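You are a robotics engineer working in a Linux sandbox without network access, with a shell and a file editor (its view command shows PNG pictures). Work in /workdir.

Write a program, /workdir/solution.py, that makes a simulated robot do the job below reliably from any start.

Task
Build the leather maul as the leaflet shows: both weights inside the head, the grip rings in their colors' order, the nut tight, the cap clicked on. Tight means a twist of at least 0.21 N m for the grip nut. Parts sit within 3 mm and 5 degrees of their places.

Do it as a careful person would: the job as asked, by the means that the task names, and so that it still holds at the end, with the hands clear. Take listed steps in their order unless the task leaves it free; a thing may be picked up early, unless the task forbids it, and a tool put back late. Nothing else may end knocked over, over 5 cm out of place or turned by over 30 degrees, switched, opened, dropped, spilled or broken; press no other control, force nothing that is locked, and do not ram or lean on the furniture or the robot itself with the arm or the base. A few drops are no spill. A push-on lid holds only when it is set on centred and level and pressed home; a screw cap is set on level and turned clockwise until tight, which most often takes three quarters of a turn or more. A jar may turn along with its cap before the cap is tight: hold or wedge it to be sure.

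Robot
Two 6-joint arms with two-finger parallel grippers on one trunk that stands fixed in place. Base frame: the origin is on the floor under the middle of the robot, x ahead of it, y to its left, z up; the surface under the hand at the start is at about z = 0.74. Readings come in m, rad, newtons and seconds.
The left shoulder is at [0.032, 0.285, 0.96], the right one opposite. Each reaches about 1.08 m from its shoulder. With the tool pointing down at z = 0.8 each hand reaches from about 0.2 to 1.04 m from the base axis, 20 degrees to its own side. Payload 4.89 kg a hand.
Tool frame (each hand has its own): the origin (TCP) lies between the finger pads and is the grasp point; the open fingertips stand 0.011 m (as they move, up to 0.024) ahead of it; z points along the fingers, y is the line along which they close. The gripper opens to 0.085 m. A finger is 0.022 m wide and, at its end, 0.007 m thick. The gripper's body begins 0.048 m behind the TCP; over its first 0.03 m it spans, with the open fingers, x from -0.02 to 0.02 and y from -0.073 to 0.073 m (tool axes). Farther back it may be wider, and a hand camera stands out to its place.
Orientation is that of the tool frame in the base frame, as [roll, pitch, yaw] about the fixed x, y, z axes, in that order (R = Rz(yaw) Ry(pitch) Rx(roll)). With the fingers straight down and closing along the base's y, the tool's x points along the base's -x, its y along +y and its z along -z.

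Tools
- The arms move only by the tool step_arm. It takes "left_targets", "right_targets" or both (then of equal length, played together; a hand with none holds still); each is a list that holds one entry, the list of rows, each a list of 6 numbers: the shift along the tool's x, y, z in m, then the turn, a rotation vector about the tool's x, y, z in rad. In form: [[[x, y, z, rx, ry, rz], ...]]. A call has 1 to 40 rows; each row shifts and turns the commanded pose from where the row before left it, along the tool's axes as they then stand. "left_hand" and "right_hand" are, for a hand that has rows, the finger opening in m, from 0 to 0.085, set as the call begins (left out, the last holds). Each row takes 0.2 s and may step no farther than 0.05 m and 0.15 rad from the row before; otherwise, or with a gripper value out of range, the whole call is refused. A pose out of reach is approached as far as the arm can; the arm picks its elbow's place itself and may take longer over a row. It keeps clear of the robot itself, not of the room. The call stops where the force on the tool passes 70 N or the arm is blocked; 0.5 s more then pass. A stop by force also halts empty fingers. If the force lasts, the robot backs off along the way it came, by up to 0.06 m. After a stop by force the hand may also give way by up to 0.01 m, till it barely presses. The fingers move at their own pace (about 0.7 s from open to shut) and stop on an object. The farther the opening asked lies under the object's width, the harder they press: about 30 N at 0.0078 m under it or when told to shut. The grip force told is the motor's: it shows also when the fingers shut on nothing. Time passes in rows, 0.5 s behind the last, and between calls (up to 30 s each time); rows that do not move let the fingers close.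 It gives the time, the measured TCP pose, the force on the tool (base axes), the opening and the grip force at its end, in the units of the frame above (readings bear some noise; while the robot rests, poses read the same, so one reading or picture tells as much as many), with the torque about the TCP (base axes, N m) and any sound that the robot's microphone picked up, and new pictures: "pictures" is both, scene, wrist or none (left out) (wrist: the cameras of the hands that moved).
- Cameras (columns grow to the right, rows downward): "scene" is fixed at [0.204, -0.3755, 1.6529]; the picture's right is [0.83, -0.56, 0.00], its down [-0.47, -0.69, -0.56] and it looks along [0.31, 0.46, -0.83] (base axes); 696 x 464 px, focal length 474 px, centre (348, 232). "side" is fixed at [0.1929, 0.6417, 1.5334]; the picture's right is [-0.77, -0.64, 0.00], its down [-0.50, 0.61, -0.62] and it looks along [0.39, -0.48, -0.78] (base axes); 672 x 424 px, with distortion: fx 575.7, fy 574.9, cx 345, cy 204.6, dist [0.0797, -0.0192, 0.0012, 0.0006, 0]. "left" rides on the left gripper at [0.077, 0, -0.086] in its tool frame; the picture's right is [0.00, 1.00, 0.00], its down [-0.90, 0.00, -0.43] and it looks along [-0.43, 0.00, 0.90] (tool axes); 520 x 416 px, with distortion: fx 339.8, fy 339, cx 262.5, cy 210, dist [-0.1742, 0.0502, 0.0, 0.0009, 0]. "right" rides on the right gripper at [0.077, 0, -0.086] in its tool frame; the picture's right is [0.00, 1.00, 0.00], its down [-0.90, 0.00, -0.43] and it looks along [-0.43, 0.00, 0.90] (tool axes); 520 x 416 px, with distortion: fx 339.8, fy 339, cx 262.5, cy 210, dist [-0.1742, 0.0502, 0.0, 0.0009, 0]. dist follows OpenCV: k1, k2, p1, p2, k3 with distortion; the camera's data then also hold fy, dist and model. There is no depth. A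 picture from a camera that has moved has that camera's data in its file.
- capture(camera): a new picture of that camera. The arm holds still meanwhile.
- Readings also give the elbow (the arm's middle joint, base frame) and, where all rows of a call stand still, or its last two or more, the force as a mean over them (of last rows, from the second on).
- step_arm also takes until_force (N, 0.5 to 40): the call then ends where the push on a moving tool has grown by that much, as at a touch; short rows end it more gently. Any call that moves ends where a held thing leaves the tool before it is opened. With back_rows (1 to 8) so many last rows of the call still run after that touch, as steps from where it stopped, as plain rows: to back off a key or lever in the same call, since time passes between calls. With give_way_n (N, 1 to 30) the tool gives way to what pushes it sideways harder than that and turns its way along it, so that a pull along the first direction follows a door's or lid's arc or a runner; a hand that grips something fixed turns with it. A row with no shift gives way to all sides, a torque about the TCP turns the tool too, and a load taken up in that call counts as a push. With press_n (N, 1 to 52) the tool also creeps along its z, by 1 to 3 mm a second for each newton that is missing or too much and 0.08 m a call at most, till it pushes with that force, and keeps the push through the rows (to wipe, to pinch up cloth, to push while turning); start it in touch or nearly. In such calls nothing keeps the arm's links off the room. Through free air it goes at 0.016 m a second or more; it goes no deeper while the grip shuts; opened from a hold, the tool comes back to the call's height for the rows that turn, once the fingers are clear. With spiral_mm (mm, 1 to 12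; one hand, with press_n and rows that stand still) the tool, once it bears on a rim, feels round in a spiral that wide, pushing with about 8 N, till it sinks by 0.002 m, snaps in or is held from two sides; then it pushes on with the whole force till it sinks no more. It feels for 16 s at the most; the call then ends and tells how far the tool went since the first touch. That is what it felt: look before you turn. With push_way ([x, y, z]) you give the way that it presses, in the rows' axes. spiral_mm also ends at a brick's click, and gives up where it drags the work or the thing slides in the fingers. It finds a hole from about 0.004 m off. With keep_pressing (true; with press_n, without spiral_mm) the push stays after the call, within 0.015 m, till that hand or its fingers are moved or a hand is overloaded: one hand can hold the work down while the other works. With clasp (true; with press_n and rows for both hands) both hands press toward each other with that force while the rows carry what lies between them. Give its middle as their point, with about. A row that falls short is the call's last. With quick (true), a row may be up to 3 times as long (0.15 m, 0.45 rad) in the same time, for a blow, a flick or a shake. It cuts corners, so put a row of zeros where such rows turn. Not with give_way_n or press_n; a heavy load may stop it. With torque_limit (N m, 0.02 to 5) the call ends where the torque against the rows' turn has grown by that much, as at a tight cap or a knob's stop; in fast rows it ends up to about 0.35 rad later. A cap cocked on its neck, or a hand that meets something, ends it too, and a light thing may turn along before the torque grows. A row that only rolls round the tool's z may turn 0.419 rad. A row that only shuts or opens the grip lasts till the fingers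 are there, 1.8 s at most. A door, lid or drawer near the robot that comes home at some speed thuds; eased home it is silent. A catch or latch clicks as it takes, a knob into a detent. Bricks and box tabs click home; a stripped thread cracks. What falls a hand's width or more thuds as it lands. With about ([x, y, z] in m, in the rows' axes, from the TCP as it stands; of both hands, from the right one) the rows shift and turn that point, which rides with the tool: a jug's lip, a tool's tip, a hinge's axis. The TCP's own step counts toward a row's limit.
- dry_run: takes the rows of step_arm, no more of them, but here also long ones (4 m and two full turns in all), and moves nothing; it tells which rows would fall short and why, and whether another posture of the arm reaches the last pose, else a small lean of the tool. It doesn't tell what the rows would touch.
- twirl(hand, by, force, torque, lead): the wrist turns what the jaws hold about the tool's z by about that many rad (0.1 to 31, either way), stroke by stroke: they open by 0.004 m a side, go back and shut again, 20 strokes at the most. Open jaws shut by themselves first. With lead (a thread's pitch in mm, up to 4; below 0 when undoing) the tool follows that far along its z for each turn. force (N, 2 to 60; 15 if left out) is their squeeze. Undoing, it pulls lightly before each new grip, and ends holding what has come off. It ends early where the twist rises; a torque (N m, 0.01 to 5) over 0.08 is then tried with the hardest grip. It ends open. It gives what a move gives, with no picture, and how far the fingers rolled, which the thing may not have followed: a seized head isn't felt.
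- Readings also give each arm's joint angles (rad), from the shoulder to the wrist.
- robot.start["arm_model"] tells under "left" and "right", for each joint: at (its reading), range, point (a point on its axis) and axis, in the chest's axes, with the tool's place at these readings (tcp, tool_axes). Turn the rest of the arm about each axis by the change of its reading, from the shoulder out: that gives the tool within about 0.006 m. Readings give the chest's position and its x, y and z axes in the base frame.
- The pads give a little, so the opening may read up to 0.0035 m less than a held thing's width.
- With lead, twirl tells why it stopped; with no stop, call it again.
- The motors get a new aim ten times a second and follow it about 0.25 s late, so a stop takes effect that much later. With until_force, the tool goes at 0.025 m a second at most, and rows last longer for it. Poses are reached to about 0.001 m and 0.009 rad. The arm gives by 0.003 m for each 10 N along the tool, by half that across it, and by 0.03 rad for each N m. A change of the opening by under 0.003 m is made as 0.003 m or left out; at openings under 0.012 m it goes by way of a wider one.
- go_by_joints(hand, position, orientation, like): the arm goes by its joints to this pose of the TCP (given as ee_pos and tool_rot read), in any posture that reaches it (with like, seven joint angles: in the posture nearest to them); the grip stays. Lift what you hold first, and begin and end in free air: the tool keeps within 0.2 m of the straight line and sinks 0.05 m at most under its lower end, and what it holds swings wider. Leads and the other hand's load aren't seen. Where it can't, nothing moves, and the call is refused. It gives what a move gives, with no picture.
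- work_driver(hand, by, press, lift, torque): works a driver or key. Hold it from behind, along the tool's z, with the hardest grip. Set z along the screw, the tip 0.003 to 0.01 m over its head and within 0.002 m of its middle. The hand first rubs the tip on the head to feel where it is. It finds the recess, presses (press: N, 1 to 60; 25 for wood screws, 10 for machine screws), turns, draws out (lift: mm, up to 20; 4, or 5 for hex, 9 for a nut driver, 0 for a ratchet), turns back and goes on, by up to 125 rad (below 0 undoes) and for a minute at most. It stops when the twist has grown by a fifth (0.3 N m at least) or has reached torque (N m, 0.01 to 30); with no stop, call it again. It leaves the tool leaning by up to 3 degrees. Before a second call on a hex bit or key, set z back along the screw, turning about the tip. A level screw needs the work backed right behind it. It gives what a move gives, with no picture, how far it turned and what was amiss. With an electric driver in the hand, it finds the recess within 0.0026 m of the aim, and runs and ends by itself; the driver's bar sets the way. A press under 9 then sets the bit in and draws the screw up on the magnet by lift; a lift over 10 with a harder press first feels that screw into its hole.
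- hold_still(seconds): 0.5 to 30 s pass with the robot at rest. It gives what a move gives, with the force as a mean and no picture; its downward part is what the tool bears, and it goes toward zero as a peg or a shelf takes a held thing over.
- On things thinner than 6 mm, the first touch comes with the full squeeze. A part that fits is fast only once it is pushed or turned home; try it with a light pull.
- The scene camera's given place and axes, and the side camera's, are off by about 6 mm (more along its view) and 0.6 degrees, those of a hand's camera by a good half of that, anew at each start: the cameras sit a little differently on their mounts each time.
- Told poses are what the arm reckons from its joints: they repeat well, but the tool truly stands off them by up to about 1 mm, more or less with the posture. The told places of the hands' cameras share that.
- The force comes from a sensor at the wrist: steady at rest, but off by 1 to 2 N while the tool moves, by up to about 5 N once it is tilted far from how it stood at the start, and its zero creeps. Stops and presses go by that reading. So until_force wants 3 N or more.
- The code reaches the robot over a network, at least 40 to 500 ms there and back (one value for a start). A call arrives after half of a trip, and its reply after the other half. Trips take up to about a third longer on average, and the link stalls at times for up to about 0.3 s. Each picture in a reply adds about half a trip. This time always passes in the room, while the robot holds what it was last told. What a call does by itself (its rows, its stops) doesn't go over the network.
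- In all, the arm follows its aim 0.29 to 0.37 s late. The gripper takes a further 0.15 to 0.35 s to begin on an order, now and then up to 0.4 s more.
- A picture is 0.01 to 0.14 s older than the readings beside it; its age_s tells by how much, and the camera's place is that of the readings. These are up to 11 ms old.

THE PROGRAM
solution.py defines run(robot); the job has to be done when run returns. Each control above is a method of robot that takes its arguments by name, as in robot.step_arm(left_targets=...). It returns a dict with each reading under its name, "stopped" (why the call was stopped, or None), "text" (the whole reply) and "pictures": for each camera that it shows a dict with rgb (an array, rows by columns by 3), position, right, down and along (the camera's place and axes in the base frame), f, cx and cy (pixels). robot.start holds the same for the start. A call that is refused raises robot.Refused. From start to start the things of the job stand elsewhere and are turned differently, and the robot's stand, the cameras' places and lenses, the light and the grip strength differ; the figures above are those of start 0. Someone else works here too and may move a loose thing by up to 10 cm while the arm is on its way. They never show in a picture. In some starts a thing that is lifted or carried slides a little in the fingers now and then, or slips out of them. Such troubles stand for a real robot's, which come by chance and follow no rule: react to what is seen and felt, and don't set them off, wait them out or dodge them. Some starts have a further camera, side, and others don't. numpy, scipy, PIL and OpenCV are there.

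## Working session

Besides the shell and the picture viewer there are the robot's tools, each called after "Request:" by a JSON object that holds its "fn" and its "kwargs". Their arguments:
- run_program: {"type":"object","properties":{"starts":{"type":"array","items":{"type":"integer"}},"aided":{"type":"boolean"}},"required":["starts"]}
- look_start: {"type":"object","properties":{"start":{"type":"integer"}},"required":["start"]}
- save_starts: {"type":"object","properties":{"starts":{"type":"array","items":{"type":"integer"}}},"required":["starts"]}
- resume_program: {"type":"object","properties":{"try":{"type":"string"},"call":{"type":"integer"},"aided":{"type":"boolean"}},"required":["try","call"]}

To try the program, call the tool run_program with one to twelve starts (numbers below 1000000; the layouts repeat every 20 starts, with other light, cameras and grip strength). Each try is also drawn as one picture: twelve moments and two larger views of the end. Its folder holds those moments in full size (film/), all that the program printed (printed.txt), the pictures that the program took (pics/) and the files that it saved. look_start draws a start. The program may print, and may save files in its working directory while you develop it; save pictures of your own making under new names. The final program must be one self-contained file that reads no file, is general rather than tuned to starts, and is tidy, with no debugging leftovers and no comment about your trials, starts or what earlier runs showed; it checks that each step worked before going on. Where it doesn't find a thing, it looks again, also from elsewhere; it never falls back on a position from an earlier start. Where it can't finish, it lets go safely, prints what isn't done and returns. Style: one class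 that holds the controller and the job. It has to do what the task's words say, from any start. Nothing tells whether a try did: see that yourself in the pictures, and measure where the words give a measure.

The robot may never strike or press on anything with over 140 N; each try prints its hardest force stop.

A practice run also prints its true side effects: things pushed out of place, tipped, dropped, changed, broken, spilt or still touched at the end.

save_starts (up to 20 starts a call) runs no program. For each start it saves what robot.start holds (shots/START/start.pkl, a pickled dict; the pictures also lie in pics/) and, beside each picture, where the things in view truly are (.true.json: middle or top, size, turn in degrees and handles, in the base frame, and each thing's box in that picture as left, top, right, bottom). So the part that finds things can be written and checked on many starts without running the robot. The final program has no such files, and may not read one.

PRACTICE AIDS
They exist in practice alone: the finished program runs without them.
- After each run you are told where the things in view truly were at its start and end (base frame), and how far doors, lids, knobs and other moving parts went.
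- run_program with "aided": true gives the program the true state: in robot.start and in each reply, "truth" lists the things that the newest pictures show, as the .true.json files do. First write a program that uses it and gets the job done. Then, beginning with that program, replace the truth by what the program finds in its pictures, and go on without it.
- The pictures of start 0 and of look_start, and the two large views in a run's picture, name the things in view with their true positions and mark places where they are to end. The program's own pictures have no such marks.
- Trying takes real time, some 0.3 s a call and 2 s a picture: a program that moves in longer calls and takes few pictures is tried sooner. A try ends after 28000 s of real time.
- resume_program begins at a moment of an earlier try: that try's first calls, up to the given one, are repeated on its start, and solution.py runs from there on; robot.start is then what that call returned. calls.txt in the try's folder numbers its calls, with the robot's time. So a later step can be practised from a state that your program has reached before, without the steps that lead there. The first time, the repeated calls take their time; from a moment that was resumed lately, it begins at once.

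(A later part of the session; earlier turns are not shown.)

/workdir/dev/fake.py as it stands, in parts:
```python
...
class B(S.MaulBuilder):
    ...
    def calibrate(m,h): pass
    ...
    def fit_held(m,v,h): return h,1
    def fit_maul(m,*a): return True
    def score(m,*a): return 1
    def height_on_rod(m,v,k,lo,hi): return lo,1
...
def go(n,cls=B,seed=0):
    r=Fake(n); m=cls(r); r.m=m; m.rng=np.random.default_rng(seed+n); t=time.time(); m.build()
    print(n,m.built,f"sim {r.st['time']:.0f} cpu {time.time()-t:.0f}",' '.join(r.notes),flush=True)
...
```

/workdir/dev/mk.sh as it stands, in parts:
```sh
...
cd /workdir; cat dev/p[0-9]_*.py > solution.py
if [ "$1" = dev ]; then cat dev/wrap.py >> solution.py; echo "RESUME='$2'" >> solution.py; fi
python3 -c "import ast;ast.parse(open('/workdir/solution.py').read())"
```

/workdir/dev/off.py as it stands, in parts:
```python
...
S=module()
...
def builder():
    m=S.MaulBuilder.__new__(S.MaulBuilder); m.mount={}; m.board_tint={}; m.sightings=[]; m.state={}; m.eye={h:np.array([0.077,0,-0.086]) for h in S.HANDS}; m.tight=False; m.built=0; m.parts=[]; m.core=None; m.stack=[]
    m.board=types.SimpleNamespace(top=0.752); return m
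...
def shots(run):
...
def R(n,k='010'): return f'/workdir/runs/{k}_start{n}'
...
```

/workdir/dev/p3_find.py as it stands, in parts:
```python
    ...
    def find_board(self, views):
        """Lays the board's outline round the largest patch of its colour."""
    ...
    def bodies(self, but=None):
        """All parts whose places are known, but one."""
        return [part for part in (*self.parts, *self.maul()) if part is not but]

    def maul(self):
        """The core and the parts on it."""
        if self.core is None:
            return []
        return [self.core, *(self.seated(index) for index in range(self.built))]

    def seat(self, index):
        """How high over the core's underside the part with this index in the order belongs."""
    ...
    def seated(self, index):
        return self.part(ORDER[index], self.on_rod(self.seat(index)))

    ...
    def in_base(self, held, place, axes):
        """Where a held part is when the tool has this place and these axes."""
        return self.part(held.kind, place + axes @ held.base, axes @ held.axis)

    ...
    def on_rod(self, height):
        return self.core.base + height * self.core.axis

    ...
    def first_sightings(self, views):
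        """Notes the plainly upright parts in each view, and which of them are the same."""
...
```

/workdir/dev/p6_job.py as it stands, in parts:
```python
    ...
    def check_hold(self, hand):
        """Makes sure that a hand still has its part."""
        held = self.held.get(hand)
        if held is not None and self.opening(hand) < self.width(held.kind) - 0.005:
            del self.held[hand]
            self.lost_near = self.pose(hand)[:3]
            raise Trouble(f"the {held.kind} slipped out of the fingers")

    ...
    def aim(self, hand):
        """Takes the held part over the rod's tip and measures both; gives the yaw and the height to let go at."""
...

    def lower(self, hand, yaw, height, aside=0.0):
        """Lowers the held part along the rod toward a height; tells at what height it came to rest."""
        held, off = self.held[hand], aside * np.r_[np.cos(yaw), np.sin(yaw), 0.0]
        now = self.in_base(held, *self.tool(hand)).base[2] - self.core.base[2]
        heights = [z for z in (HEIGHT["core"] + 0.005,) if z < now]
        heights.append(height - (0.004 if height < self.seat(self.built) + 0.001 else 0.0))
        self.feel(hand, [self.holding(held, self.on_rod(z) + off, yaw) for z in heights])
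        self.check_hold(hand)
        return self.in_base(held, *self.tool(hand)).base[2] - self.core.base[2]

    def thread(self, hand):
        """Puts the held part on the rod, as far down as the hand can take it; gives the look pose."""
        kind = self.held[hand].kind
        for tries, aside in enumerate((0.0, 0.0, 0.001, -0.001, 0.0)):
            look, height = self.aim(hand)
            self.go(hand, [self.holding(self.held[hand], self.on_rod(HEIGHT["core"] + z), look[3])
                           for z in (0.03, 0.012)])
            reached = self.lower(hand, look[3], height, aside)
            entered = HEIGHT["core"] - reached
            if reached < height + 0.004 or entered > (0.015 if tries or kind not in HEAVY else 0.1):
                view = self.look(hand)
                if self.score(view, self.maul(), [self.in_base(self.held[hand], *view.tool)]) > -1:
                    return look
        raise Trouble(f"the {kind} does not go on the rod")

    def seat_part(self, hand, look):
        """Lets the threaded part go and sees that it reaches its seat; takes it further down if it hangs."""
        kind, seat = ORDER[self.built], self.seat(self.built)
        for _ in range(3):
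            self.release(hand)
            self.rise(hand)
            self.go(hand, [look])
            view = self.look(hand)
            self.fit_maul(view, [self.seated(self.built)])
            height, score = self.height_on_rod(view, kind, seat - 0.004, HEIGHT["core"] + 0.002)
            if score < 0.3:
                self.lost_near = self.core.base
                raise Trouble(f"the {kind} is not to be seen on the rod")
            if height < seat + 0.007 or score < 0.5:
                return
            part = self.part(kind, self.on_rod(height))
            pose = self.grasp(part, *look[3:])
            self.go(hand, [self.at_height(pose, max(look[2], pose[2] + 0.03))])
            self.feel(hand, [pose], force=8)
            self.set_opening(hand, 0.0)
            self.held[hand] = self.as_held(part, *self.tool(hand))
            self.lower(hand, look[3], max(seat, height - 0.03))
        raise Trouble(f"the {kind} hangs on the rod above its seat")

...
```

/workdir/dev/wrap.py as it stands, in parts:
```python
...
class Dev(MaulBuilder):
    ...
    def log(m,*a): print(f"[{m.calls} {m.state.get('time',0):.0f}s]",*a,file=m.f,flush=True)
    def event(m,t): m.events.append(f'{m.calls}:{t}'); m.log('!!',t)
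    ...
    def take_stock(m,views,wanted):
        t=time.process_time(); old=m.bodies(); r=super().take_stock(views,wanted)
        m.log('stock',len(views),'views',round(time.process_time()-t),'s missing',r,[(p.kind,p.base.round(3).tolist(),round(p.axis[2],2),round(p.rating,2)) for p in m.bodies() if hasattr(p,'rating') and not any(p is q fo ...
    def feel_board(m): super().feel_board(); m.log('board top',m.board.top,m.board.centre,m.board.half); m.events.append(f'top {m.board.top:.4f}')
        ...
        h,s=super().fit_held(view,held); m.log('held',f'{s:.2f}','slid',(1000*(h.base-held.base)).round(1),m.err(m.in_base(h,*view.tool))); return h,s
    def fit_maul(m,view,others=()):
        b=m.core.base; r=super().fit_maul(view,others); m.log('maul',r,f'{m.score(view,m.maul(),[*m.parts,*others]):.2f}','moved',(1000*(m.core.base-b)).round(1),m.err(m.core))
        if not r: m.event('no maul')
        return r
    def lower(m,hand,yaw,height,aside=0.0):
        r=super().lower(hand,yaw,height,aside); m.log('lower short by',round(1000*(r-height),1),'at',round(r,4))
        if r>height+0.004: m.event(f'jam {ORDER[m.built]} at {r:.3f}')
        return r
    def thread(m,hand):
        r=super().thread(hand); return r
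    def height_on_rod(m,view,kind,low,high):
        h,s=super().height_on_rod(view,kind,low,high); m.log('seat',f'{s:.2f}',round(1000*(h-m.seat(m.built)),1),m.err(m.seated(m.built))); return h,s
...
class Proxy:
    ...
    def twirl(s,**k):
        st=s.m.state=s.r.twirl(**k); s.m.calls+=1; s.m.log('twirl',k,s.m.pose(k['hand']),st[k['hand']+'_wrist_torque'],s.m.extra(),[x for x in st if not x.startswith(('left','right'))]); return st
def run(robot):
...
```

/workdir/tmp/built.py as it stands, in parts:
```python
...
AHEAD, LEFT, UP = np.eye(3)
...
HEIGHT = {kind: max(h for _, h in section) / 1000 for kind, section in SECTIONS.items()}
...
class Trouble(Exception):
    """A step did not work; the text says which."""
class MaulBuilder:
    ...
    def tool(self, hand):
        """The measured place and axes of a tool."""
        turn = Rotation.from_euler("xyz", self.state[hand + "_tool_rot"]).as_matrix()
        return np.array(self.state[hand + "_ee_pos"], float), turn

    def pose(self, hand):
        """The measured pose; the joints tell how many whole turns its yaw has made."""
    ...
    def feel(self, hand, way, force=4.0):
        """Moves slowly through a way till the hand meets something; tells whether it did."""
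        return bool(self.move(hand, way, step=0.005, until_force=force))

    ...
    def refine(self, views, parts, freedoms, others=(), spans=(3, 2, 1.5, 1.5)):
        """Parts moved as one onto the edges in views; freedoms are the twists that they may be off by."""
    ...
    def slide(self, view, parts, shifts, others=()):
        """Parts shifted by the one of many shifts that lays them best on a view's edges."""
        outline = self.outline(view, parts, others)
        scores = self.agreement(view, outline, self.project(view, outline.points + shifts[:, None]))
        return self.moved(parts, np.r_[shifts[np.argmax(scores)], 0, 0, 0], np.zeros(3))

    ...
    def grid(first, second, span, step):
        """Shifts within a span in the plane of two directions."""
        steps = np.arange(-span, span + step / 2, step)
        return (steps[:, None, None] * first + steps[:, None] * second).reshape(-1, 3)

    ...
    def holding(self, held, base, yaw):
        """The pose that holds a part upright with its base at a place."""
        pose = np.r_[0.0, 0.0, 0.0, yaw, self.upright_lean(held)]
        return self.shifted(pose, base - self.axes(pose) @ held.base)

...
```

View /workdir/tmp/a.png

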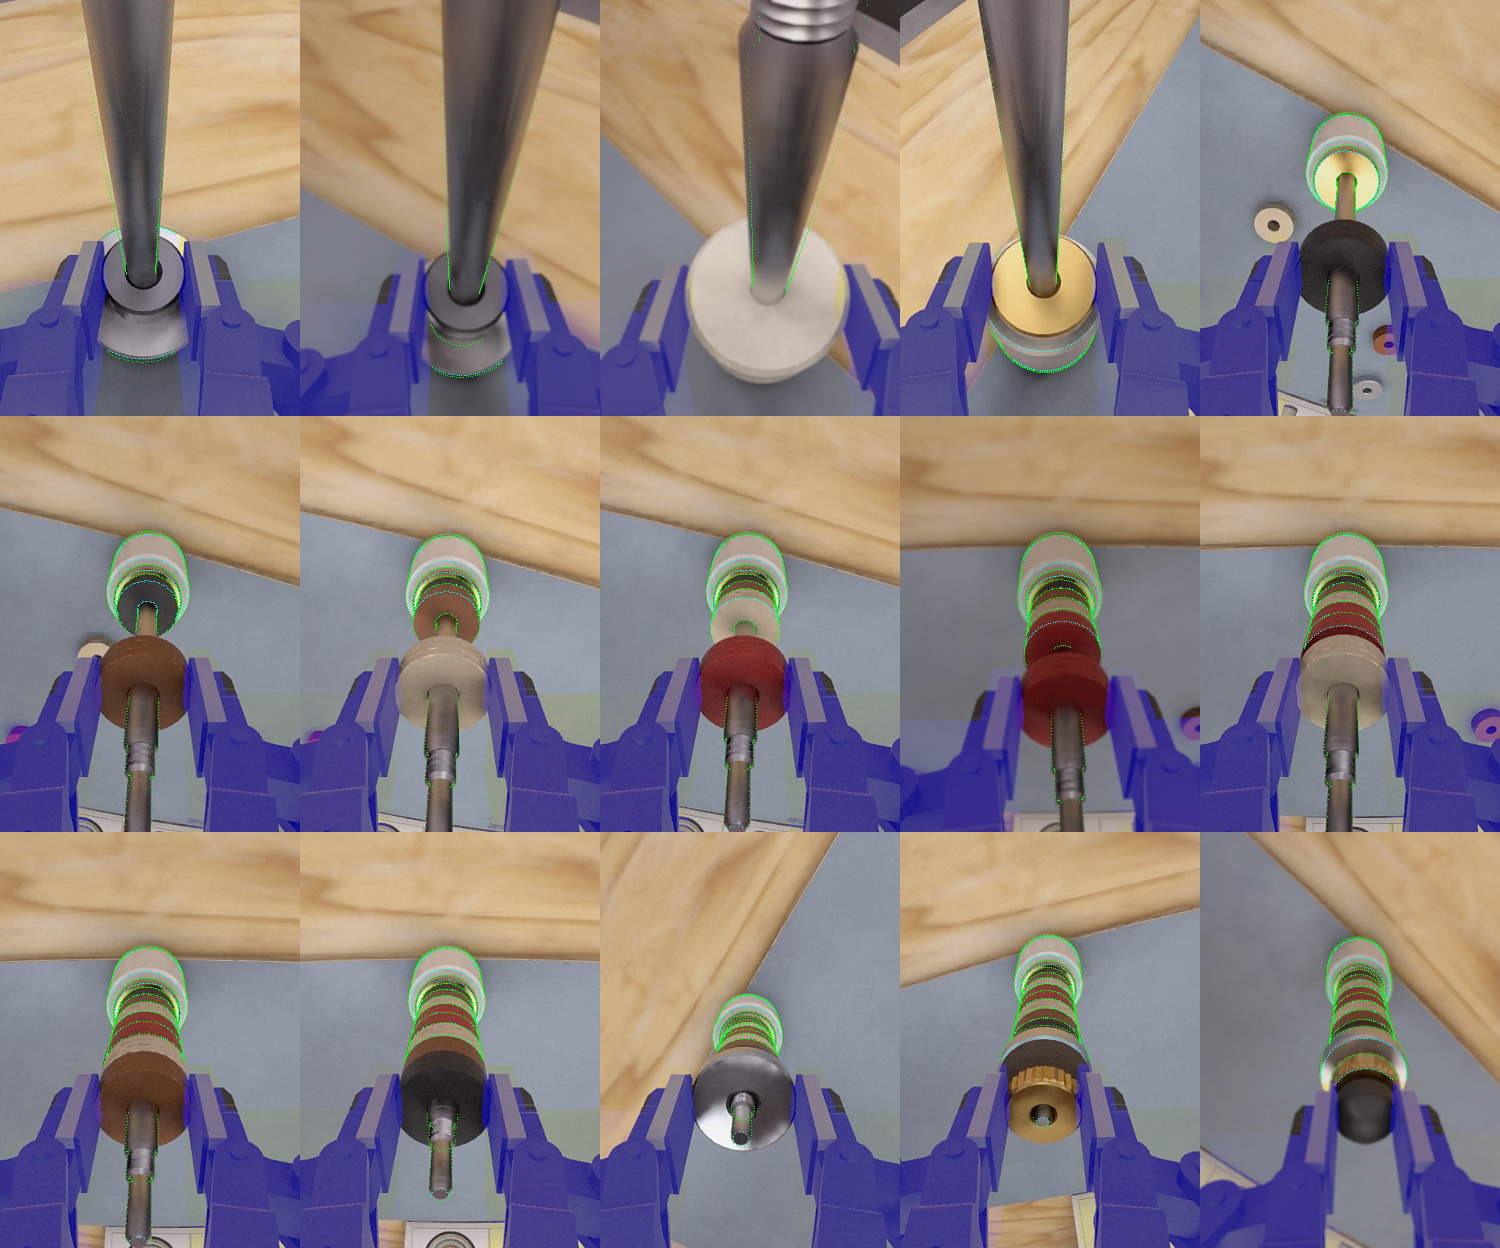

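```bash
cd /workdir; python3 - <<'E'
s=open('dev/p3_find.py').read()
s=s.replace('''    def maul(self):
        """The core and the parts on it."""
        if self.core is None:
            return []
        return [self.core, *(self.seated(index) for index in range(self.built))]''','''    def maul(self, more=0):
        """The core and the parts on it, with so many more of the next ones."""
        if self.core is None:
            return []
        return [self.core, *(self.seated(index) for index in range(self.built + more))]''')
a=s.index('    def fit_maul('); b=s.index('    def score(')
s=s[:a]+'''    def fit_maul(self, view, others=(), more=0):
        """Lays the maul onto a view's edges, where it stood or round about; tells whether it is there."""
        others = [*self.parts, *others]
        for span, step, enough in ((0.004, 0.001, 0.35), (0.12, 0.0025, 0.45)):
            parts = self.slide(view, self.maul(more), self.grid(AHEAD, LEFT, span, step), others)
            parts = self.refine([view], parts, [np.r_[0.002 * way, 0, 0, 0] for way in (AHEAD, LEFT)], others)
            if self.score(view, parts, others) > enough:
                self.core.base = parts[0].base
                return True
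        return False

'''+s[b:]
open('dev/p3_find.py','w').write(s)
s=open('dev/p6_job.py').read()
s=s.replace("self.fit_maul(view, [self.seated(self.built)])","self.fit_maul(view, more=1)")
a=s.index('    def lower('); b=s.index('    def seat_part(')
s=s[:a]+'''    def lower(self, hand, yaw, height, aside=0.0):
        """Lowers the held part along the rod toward a height; gives the height at which it met something, or None."""
        held, off = self.held[hand], aside * np.r_[np.cos(yaw), np.sin(yaw), 0.0]
        heights = [HEIGHT["core"] + 0.005, height - (0.004 if height < self.seat(self.built) + 0.001 else 0.0)]
        poses = [self.holding(held, self.on_rod(z) + off, yaw) for z in heights]
        met = self.feel(hand, [pose for pose in poses if pose[2] < self.pose(hand)[2]])
        self.check_hold(hand)
        return self.in_base(held, *self.tool(hand)).base[2] - self.core.base[2] if met else None

    def rod_in_sight(self, hand):
        """Whether the maul is still under the hand that has lowered a part onto it."""
        view = self.look(hand)
        others = [self.in_base(self.held[hand], *view.tool)]
        parts = self.slide(view, self.maul(), self.grid(AHEAD, LEFT, 0.003, 0.0005), others)
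        return self.score(view, parts, others) > 0.25

    def thread(self, hand):
        """Puts the held part on the rod, as far down as the hand can take it; gives the look pose."""
        kind = self.held[hand].kind
        for tries, aside in enumerate((0.0, 0.0, 0.001, -0.001, 0.0)):
            look, height = self.aim(hand)
            self.go(hand, [self.holding(self.held[hand], self.on_rod(HEIGHT["core"] + z), look[3])
                           for z in (0.03, 0.012)])
            met = self.lower(hand, look[3], height, aside)
            if met is None:
                if self.rod_in_sight(hand):
                    return look
            elif met < max(height + 0.004, HEIGHT["core"] - (0.015 if tries else 0.1)):
                return look
        raise Trouble(f"the {kind} does not go on the rod")

'''+s[b:]
open('dev/p6_job.py','w').write(s)
s=open('dev/wrap.py').read()
s=s.replace("def fit_maul(m,view,others=()):","def fit_maul(m,view,others=(),more=0):").replace("super().fit_maul(view,others);","super().fit_maul(view,others,more);").replace("m.score(view,m.maul(),[*m.parts","m.score(view,m.maul(more),[*m.parts")
s=s.replace("""m.log('lower short by',round(1000*(r-height),1),'at',round(r,4))
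        if r>height+0.004:""","""m.log('lower met',r and round(1000*(r-height),1),'aim',round(height,4))
        if r and r>height+0.004:""")
s=s.replace("""    def thread(m,hand):
        r=super().thread(hand); return r
""","""    def rod_in_sight(m,hand):
        r=super().rod_in_sight(hand)
        if not r: m.event('rod not in sight')
        return r
""")
s=s.replace("[(p.kind,p.base.round(3).tolist(),round(p.axis[2],2),round(p.rating,2)) for p in m.bodies() if hasattr(p,'rating') and not any(p is q for q in old)]","[f'{p.kind} {p.base.round(3)} {p.axis.round(2)} {p.rating:.2f}' for p in m.bodies() if hasattr(p,'rating') and not any(p is q for q in old) and (len(wanted)<5 or p.rating<0.6 or p.axis[2]<0.99)]")
s=s.replace(",[x for x in st if not x.startswith(('left','right'))])",")")
open('dev/wrap.py','w').write(s)
s=open('dev/fake.py').read()
s=s.replace("def fit_maul(m,*a): return True","def fit_maul(m,*a,**k): return True\n    def rod_in_sight(m,h): return True")
open('dev/fake.py','w').write(s)
E
cat > tmp/odd.py <<'E'
import sys,pickle; sys.path.insert(0,'/workdir/dev')
from off import *
import fake
class B2(fake.B):
    def survey(m):
        o=builder(); Vs=[view(o,x) for x in shots(R(m.n,'005')) if x['tag']=='survey']
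        o.find_board(Vs); o.first_sightings(Vs)
        for h in S.HANDS: o.calibrate(h)
        o.find_board(Vs); print(o.take_stock(Vs,('core',)+S.ORDER),o.board)
        m.board,m.parts,m.core=o.board,o.parts,o.core
        for p in m.bodies():
            if p.axis[2]<0.99: print(p)
        pickle.dump((m.board,m.parts,m.core),open(f'/workdir/tmp/odd{m.n}.pkl','wb'))
for n in map(int,sys.argv[1:]): B2.n=n; fake.go(n,B2)
E
export OMP_NUM_THREADS=1; (python3 tmp/odd.py 7 > tmp/o1.txt 2>&1 & python3 tmp/odd.py 14 4 > tmp/o2.txt 2>&1; wait); cat tmp/o1.txt tmp/o2.txt
```

```text
[] namespace(top=0.752, centre=array([ 0.75, -0.01]), axes=array([[ 1., -0.],
       [ 0.,  1.]]), half=array([0.16, 0.42]))
namespace(kind='core', base=array([ 0.55, -0.14,  0.77]), axis=array([-0.99,  0.  , -0.11]), rating=np.float64(0.5663894950257954))
7 15 sim 428 cpu 72 corR35 DOWN weiL53 weiL53 heaL53 colR53 blaR0 broR0 creR0 redR0 redL15 creR0 broR0 blaL15 pomR0 nutL15 LETGO the hands can't both get at the maul capR15 DOWN capR0
[] namespace(top=0.752, centre=array([ 0.7 , -0.01]), axes=array([[ 1., -0.],
       [ 0.,  1.]]), half=array([0.16, 0.42]))
namespace(kind='weight', base=array([0.49, 0.21, 0.75]), axis=array([1.  , 0.03, 0.  ]), rating=np.float64(0.49766824003039956))
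14 15 sim 387 cpu 27 weiL53 weiL-35 DOWN weiL53 heaL53 colL53 blaR0 broR0 creR0 redR0 redL0 creR0 broR0 blaL0 pomL0 nutL0 capR0
[] namespace(top=0.752, centre=array([0.7 , 0.04]), axes=array([[ 1., -0.],
       [ 0.,  1.]]), half=array([0.16, 0.42]))
namespace(kind='brown ring', base=array([ 0.53, -0.22,  0.75]), axis=array([-0.59, -0.  ,  0.8 ]), rating=np.float64(0.7596034618729063))
4 15 sim 413 cpu 62 weiL53 weiL53 heaL53 colL53 blaR0 broR0 creR0 redR0 redR0 creR0 broR20 DOWN broL0 blaL0 pomR15 nutL0 capR30 DOWN capL0
```

```bash
cd /workdir; ls dev; cat dev/mk.sh; wc -l dev/p[0-9]_*.py; cat dev/p0_head.py dev/p1_motion.py
```

```text
aided1.py
aided2.py
aided_full.py
base.py
cam.py
e1.py
e2.py
e3.py
e4.py
fake.py
mk.sh
mont.py
off.py
p0_head.py
p1_motion.py
p2_vision.py
p3_find.py
p4_look.py
p5_plan.py
p6_job.py
wrap.py
#!/bin/sh
# usage: mk.sh dev [resume.pkl] | final
cd /workdir; cat dev/p[0-9]_*.py > solution.py
if [ "$1" = dev ]; then cat dev/wrap.py >> solution.py; echo "RESUME='$2'" >> solution.py; fi
python3 -c "import ast;ast.parse(open('/workdir/solution.py').read())"
  123 dev/p0_head.py
  284 dev/p1_motion.py
  269 dev/p2_vision.py
  267 dev/p3_find.py
  150 dev/p4_look.py
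  139 dev/p5_plan.py
  275 dev/p6_job.py
 1507 total
"""Builds the leather maul: weights, head, collar, grip rings, pommel disc, nut and cap."""

from collections import Counter
from functools import cache
from types import SimpleNamespace

import cv2
import numpy as np
from numpy.lib.stride_tricks import sliding_window_view
from scipy import ndimage
from scipy.optimize import least_squares
from scipy.spatial.distance import cdist
from scipy.spatial.transform import Rotation

AHEAD, LEFT, UP = np.eye(3)
HANDS = ("left", "right")
SIDE = {"left": 1.0, "right": -1.0}

ORDER = ("weight", "weight", "head", "collar",
         "black ring", "brown ring", "cream ring", "red ring",
         "red ring", "cream ring", "brown ring", "black ring",
         "pommel", "nut", "cap")

# The section of each kind of part as (radius, height) in mm, from its underside round to its top.
RING = ((5.4, 0), (16.85, 0.1), (16.85, 13.2), (5.4, 13.33))
SECTIONS = {
    "core": ((0, 0), (28, 0), (28, 7.2), (27.2, 8), (5, 8), (5, 190), (4, 192), (4, 201), (3, 202),
             (3, 221), (2.2, 222), (0, 222)),
    "weight": ((5.4, 0.9), (6.3, 0), (14, 0), (14.9, 0.9), (14.9, 19.1), (14, 20), (6.3, 20), (5.4, 19.1)),
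    "head": ((16, 0), (26, 0), (27.8, 1.8), (25.5, 58.2), (23.5, 60), (5.3, 60)),
    "collar": ((6.1, 0), (19.1, 0), (19.8, 0.7), (19.8, 9.2), (19.1, 10), (6.1, 10)),
    "black ring": RING,
    "brown ring": RING,
    "cream ring": RING,
    "red ring": RING,
    "pommel": ((6.2, 0), (18.8, 0), (19.3, 0.5), (19.2, 8.8), (18.4, 10), (6.2, 10)),
    "nut": ((4.6, 0), (9, 0), (13.8, 5), (13.9, 13.8), (12.9, 15), (4.6, 15)),
    "cap": ((3, 0), (10.4, 0), (10.9, 0.5), (11, 10.1), (9.4, 12.9), (6, 15.1), (0, 16)),
}
# How plainly a corner of a section shows where both its sides face the camera, by its index.
CREASES = {
    "core": {3: 0.5, 10: 0.5},
    "weight": {0: 0.7, 1: 1.0, 2: 0.7, 3: 0.7, 4: 0.7, 5: 0.7, 6: 1.0, 7: 0.7},
    "head": {0: 1.0, 1: 0.3, 4: 0.3, 5: 1.0},
    "collar": {0: 1.0, 1: 0.4, 4: 0.4, 5: 1.0},
    "black ring": {0: 0.4, 1: 0.1, 2: 0.1, 3: 0.4},
    "brown ring": {0: 1.0, 1: 0.4, 2: 0.4, 3: 1.0},
    "cream ring": {0: 1.0, 1: 0.4, 2: 0.4, 3: 1.0},
    "red ring": {0: 1.0, 1: 0.4, 2: 0.4, 3: 1.0},
    "pommel": {0: 1.0, 1: 0.5, 4: 0.5, 5: 1.0},
    "nut": {0: 1.0, 1: 0.5, 4: 0.5, 5: 1.0},
    "cap": {0: 0.4},
}
# The range of each kind's colour against the board's: logs of green, of red over green, of blue over green.
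BRASS = ((-1.0, 0.05, -0.9), (0.75, 0.55, -0.35))
BRIGHT_STEEL = ((-0.8, 0.0, -0.15), (0.8, 0.24, -0.03))
COLOURS = {
    "core": BRIGHT_STEEL,
    "weight": ((-0.8, 0.08, -0.04), (0.3, 0.17, 0.04)),
    "head": ((0.1, 0.05, -0.2), (0.85, 0.16, -0.09)),
    "collar": BRASS,
    "black ring": ((-1.8, 0.08, -0.16), (-0.8, 0.2, -0.04)),
    "brown ring": ((-1.3, 0.54, -0.7), (-0.4, 0.68, -0.42)),
    "cream ring": ((-0.2, 0.1, -0.36), (0.55, 0.25, -0.26)),
    "red ring": ((-1.7, 1.0, -0.2), (-0.8, 1.45, -0.08)),
    "pommel": BRIGHT_STEEL,
    "nut": BRASS,
    "cap": ((-1.4, 0.05, -0.1), (-0.25, 0.15, -0.02)),
}
ONE_WAY_UP = ("core", "head", "nut", "cap")
RADIUS = {kind: max(r for r, _ in section) / 1000 for kind, section in SECTIONS.items()}
HEIGHT = {kind: max(h for _, h in section) / 1000 for kind, section in SECTIONS.items()}
FOOT_HEIGHT = 0.008
ROD_RADIUS = 0.005
HEAVY = ("weight", "head", "collar")
GRIP_HEIGHT = {"core": 0.052, "head": 0.033, "cap": 0.004}
THREAD_TOP = 0.2035
THREAD_LEAD_MM = 1.25
CAP_DEPTH = 0.0085
NUT_TORQUE = 0.33

TABLE_HEIGHT = 0.74
BOARD_THICKNESS = 0.012
LEAFLET_LEAN = np.radians(25)
WALL_BEHIND = 0.18

TILE = 56
LIKELY = 0.42

MAX_OPENING = 0.085
MIN_GAP = 0.006
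PLAY = 0.014
HOLD_OPENING = 0.072
MAX_SLIDE = 0.08
ATTEMPTS = 7
YAWS = np.radians(np.arange(-195, 196, 15))
BOX_CORNERS = np.array(list(np.ndindex(2, 2, 2)), bool)
HAND_BALLS = np.array([[0, 0, 0, 0.04], [0, 0.035, -0.055, 0.045], [0, -0.035, -0.055, 0.045],
                       [0, 0, -0.1, 0.06], [0.083, 0, -0.098, 0.025]])


class Trouble(Exception):
    """A step did not work; the text says which."""


class MaulBuilder:
    """The controller and the job.

    A hand's pose is (x, y, z, yaw, lean). The fingers always close level; lean is 0 with the
    fingers straight down and grows as the hand tips over with its camera going up.
    A part has a kind, a base (the middle of its underside) and an axis.
    """


    def __init__(self, robot):
        self.robot, self.state = robot, robot.start
        self.eye = {hand: (robot.start["pictures"][hand]["position"] - self.tool(hand)[0]) @ self.tool(hand)[1]
                    for hand in HANDS}
        self.mount, self.board_tint, self.sightings = {}, {}, []
        self.board = SimpleNamespace(top=TABLE_HEIGHT + BOARD_THICKNESS)
        self.core, self.parts, self.held, self.lost_near = None, [], {}, None
        self.built, self.screwed, self.tight = 0, 0.0, False

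    # ------------------------------------------------------------------ arms

    @staticmethod
    def axes(pose):
        """The tool's axes, as columns, for a pose."""
        turn = Rotation.from_euler("yz", [pose[4], pose[3]]).as_matrix()
        return turn * [-1.0, 1.0, -1.0]

    @staticmethod
    def shifted(pose, by):
        """The pose moved by a vector."""
        return np.r_[pose[:3] + by, pose[3:]]

    @staticmethod
    def at_height(pose, z):
        return np.r_[pose[:2], z, pose[3:]]

    def tool(self, hand):
        """The measured place and axes of a tool."""
        turn = Rotation.from_euler("xyz", self.state[hand + "_tool_rot"]).as_matrix()
        return np.array(self.state[hand + "_ee_pos"], float), turn

    def pose(self, hand):
        """The measured pose; the joints tell how many whole turns its yaw has made."""
        place, turn = self.tool(hand)
        model = self.robot.start["arm_model"][hand]
        about = (np.arctan2(-model["tool_axes"][1][0], model["tool_axes"][1][1])
                 + (self.joints(hand) - model["at"]) @ np.array(model["axis"])[:, 2])
        yaw = np.arctan2(-turn[0, 1], turn[1, 1])
        yaw += 2 * np.pi * np.round((about - yaw) / (2 * np.pi))
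        return np.r_[place, yaw, np.arctan2(turn[2, 0], -turn[2, 2])]

    def opening(self, hand):
        return self.state[hand + "_opening"]

    @staticmethod
    def between(poses, step, turn):
        """Poses along the legs of a way, no farther apart than step and turn."""
        out = []
        for a, b in zip(poses, poses[1:]):
            need = max(np.linalg.norm(b[:3] - a[:3]) / step, np.linalg.norm(b[3:] - a[3:]) / turn)
            count = int(np.ceil(need - 1e-6))
            out += [a + (b - a) * (i + 1) / count for i in range(count)]
        return out

    def command(self, hand, rows, opening=None, **options):
        """One call of step_arm; tells why it stopped, or None."""
        options[hand + "_targets"] = [[[float(v) for v in row] for row in rows]]
        if opening is not None:
            options[hand + "_hand"] = float(np.clip(opening, 0.0, MAX_OPENING))
        self.state = self.robot.step_arm(**options)
        return self.state["stopped"]

    def move(self, hand, way, opening=None, step=0.045, **options):
        """Moves through the poses of a way; tells why it stopped short, or None."""
        place, axes = self.tool(hand)
        rows = []
        for pose in self.between([self.pose(hand), *way], step, 0.13):
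            goal = self.axes(pose)
            rows.append(np.r_[axes.T @ (pose[:3] - place), Rotation.from_matrix(axes.T @ goal).as_rotvec()])
            place, axes = pose[:3], goal
        for first in range(0, len(rows), 40):
            stopped = self.command(hand, rows[first:first + 40], opening, **options)
            if stopped:
                return stopped
        return None

    def feel(self, hand, way, force=4.0):
        """Moves slowly through a way till the hand meets something; tells whether it did."""
        return bool(self.move(hand, way, step=0.005, until_force=force))

    def set_opening(self, hand, opening):
        self.command(hand, np.zeros((2, 6)), opening)

    def chain(self, hand, joints):
        """Joint points, joint axes, tool place and tool axes of an arm, in the base frame."""
        model = self.robot.start["arm_model"][hand]
        turn = np.array(self.robot.start["chest axes"]).T
        shift = np.array(self.robot.start["chest position"])
        turns = Rotation.from_rotvec(np.array(model["axis"]) * (joints - model["at"])[:, None]).as_matrix()
        points, directions = [], []
        for point, axis, own in zip(np.array(model["point"]), np.array(model["axis"]), turns):
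            points.append(turn @ point + shift)
            directions.append(turn @ axis)
            turn = turn @ own
            shift = points[-1] - turn @ point
        return (np.array(points), np.array(directions), turn @ model["tcp"] + shift,
                turn @ np.array(model["tool_axes"]).T)

    def joints(self, hand):
        return np.array(self.state[hand + "_joint angles"], float)

    def solve(self, hand, pose, joints):
        """Joint angles for a pose, found from nearby ones; None if it lies near or beyond a limit."""
        goal = self.axes(pose)
        for _ in range(12):
            points, directions, place, axes = self.chain(hand, joints)
            miss = np.r_[pose[:3] - place, Rotation.from_matrix(goal @ axes.T).as_rotvec()]
            if np.abs(miss).max() < 5e-4:
                break
            jacobian = np.vstack([np.cross(directions, place - points).T, directions.T])
            change = jacobian.T @ np.linalg.solve(jacobian @ jacobian.T + 1e-6 * np.eye(6), miss)
            joints = joints + change * min(1.0, 0.4 / np.abs(change).max())
        else:
            return None
        low, high = np.array(self.robot.start["arm_model"][hand]["range"]).T
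        inside = np.all(((joints > low + 0.12) & (joints < high - 0.12)) | (low == high))
        return joints if inside and joints[3] > 0.3 and np.sin(joints[5]) > 0.35 else None

    # ------------------------------------------------------------- clearance

    @staticmethod
    def reach(opening):
        """How far the fingertips stand ahead of the TCP."""
        return np.interp(opening, [0.010, 0.022, 0.035, 0.045, 0.056, 0.071, 0.085],
                         [0.0246, 0.024, 0.023, 0.0217, 0.0196, 0.0162, 0.011])

    def hand_boxes(self, opening):
        """The hand as boxes in the tool frame: low corners, high corners. The two pads come first."""
        half, tip = opening / 2, self.reach(opening)
        fingers = [((-0.011, half, tip - 0.0375), (0.011, half + 0.008, tip)),
                   ((-0.014, half - 0.002, tip - 0.052), (0.014, half + 0.030, tip - 0.031)),
                   ((-0.019, min(half, 0.5 * half + 0.006), -0.085), (0.019, 0.058 + 0.36 * half, tip - 0.05))]
        boxes = []
        for low, high in fingers:
            boxes += [(low, high), ((low[0], -high[1], low[2]), (high[0], -low[1], high[2]))]
        boxes += [((-0.020, -0.045, -0.100), (0.020, 0.045, -0.048)),
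                  ((-0.035, -0.035, -0.140), (0.035, 0.035, -0.098)),
                  ((-0.057, -0.017, -0.118), (-0.030, 0.017, -0.079)),
                  ((0.035, -0.007, -0.125), (0.070, 0.007, -0.098)),
                  ((0.064, -0.014, -0.115), (0.093, 0.014, -0.080)),
                  ((0.090, -0.014, -0.110), (0.102, 0.014, -0.090))]
        boxes = np.array(boxes)
        return boxes[:, 0], boxes[:, 1]

    def arm_balls(self, hand, pose, joints):
        """Balls (x, y, z, radius) that cover the wrist and, given joint angles, the arm."""
        along = self.axes(pose)[:, 2]
        links = [(pose[:3] - 0.135 * along, pose[:3] - 0.275 * along, 0.043)]
        if joints is not None:
            points = self.chain(hand, joints)[0]
            wrist, inward = pose[:3] - 0.242 * along, points[5] - points[4]
            links += [(wrist, points[5] + 0.2 * (points[5] - wrist), 0.045),
                      (points[5], points[4] - 0.2 * inward, 0.047),
                      (points[4], points[3], 0.052)]
        balls = []
        for a, b, radius in links:
            count = int(np.linalg.norm(b - a) / 0.025) + 2
            balls.append(np.c_[np.linspace(a, b, count), np.full(count, radius)])
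        return np.vstack(balls)

    @staticmethod
    def across(axis):
        """Two unit vectors square to an axis (or to each of many) and to each other."""
        first = np.cross(axis, np.where(np.abs(axis[..., :1]) < 0.8, [1.0, 0.0, 0.0], [0.0, 1.0, 0.0]))
        first /= np.linalg.norm(first, axis=-1, keepdims=True)
        return first, np.cross(axis, first)

    def part_points(self, part):
        """Points and balls (x, y, z, radius) over a part's surface."""
        radius, height = RADIUS[part.kind], FOOT_HEIGHT if part.kind == "core" else HEIGHT[part.kind]
        u, v = self.across(part.axis)
        angles = np.linspace(0, 2 * np.pi, int(radius / 0.001), endpoint=False)
        circle = np.outer(np.cos(angles), u) + np.outer(np.sin(angles), v)
        rings = [(radius, h) for h in np.linspace(0, height, int(height / 0.01) + 2)]
        points = np.vstack([part.base + r * circle + h * part.axis
                            for r, h in [*rings, (radius / 2, 0), (radius / 2, height)]])
        rod = np.arange(HEIGHT[part.kind] - ROD_RADIUS, height, -0.004)
        return np.vstack([np.c_[points, np.zeros(len(points))],
                          np.c_[part.base + np.outer(rod, part.axis), np.full(len(rod), ROD_RADIUS)]])

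    def obstacles(self, but=None):
        """Points and balls over all known parts but one."""
        return np.vstack([np.zeros((0, 4)), *[self.part_points(part) for part in self.bodies(but)]])

    def board_margin(self, points):
        """How far inside the board's outline points lie; below 0 outside."""
        local = (np.asarray(points)[..., :2] - self.board.centre) @ self.board.axes
        return np.min(self.board.half - np.abs(local), axis=-1)

    def ground(self, points, slack=0.0):
        """The height of the board or the table under points."""
        return np.where(self.board_margin(points) > -slack, self.board.top, self.board.top - BOARD_THICKNESS)

    def behind(self, points):
        """How far points lie behind the board's far edge."""
        return (points[..., :2] - self.board.centre) @ self.board.axes[:, 0] - self.board.half[0]

    def back_margin(self, points):
        """How far points stay in front of the leaflet, which leans back behind the board, and the wall."""
        behind = self.behind(points)
        height = np.maximum(points[..., 2] - self.board.top, 0.0)
        return np.minimum(np.sin(LEAFLET_LEAN) * height - np.cos(LEAFLET_LEAN) * behind, WALL_BEHIND - behind)

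    def gap(self, hand, pose, opening, obstacles, joints=None, load=None):
        """The room that the hand, its load and, given joint angles, the arm have to spare."""
        axes = self.axes(pose)
        low, high = self.hand_boxes(opening)
        corners = np.where(BOX_CORNERS, high[:, None], low[:, None]) @ axes.T + pose[:3]
        balls = self.arm_balls(hand, pose, joints)
        rest = corners[2:].reshape(-1, 3)
        gaps = [np.min(rest[:, 2] - self.ground(rest, 0.02)) + 0.004,
                np.min(balls[:, 2] - balls[:, 3]) - self.board.top - 0.005]
        if load is not None:
            balls = np.vstack([balls, np.c_[load[:, :3] @ axes.T + pose[:3], load[:, 3]]])
        gaps += [np.min(self.back_margin(corners)), np.min(self.back_margin(balls[:, :3]) - balls[:, 3]) - 0.005]
        near = obstacles[np.linalg.norm(obstacles[:, :3] - pose[:3] + 0.05 * axes[:, 2], axis=1) < 0.17]
        if len(near):
            local = ((near[:, :3] - pose[:3]) @ axes)[:, None]
            outside = np.linalg.norm(np.maximum(np.maximum(low - local, local - high), 0.0), axis=2)
            spare = (outside - near[:, 3:]).min(axis=0)
            gaps += [2 * spare[:2].min(), spare[2:].min()]
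        others = obstacles[obstacles[:, 2] > np.min(balls[:, 2] - balls[:, 3]) - 0.03]
        if len(others):
            gaps.append(np.min(cdist(balls[:, :3], others[:, :3]) - balls[:, 3:] - others[:, 3]) - 0.004)
        if joints is not None:
            other = self.other(hand)
            there = self.pose(other)
            theirs = np.vstack([self.arm_balls(other, there, self.joints(other)), self.hand_balls(there)])
            ours = np.vstack([balls, self.hand_balls(pose)])
            gaps.append(np.min(cdist(ours[:, :3], theirs[:, :3]) - ours[:, 3:] - theirs[:, 3]) - 0.01)
        return min(gaps)

    def pad_height(self, pose, opening):
        """How high over the board or the table the pads stay while they shut from an opening to 0.014 less."""
        points = np.array([(x, side * y, self.reach(width) - back) for width in (opening, opening - 0.014)
                           for y in (width / 2, width / 2 + 0.008) for side in (-1, 1)
                           for x in np.linspace(-0.011, 0.011, 7) for back in (0.0, 0.007, 0.015)])
        points = points @ self.axes(pose).T + pose[:3]
        return np.min(points[:, 2] - self.ground(points, 0.002))

    def hand_balls(self, pose):
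        return np.c_[HAND_BALLS[:, :3] @ self.axes(pose).T + pose[:3], HAND_BALLS[:, 3]]

    @staticmethod
    def other(hand):
        return HANDS[1 - HANDS.index(hand)]

    def way_gap(self, hand, way, opening, obstacles, load=None, start=None):
        """The least room along a way and the joint angles at its end; (-1, None) if the arm can't follow."""
        first, joints = start or (self.pose(hand), self.joints(hand))
        least = 1.0
        for pose in self.between([first, *way], 0.02, 0.12):
            joints = self.solve(hand, pose, joints)
            if joints is None:
                return -1.0, None
            least = min(least, self.gap(hand, pose, opening, obstacles, joints, load))
            if least < 0:
                return least, None
        return least, joints

    def safe_height(self):
        """A height of the TCP at which a hand passes over the rod."""
        return self.board.top + HEIGHT["core"] + 0.055

    def route(self, hand, goal, opening, obstacles, load=None, start=None):
        """A clear way to a pose, over the rod's height: the way and the joint angles at its end, or None."""
        first, joints = start or (self.pose(hand), self.joints(hand))
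        hangs = 0.0 if load is None else -np.min(load[:, :3] @ self.axes(goal)[2]) - 0.025
        height = max(self.safe_height() + max(hangs, 0.0), goal[2])
        rise, over = self.at_height(first, max(height, first[2])), self.at_height(goal, height)
        for pose in self.between([first, rise], 0.04, 0.12):
            joints = self.solve(hand, pose, joints)
            if joints is None:
                return None
        middle = np.r_[(rise[:4] + over[:4]) / 2, 0.0]
        for way in ([over, goal], [middle, over, goal]):
            least, end = self.way_gap(hand, way, opening, obstacles, load, (rise, joints))
            if least >= MIN_GAP:
                return [rise, *way], end
        return None

    def rise(self, hand):
        """Takes a hand straight up over the rod's height."""
        here = self.pose(hand)
        if here[2] < self.safe_height() - 0.003:
            self.move(hand, [self.at_height(here, self.safe_height())])

    def park(self, hand):
        """Takes a hand up and out to its own side."""
        goal = np.array([0.50, 0.47 * SIDE[hand], self.safe_height() + 0.04, 0.0, 0.0])
        if np.linalg.norm(self.pose(hand) - goal) > 0.03:
            self.rise(hand)
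            self.move(hand, [goal])
```

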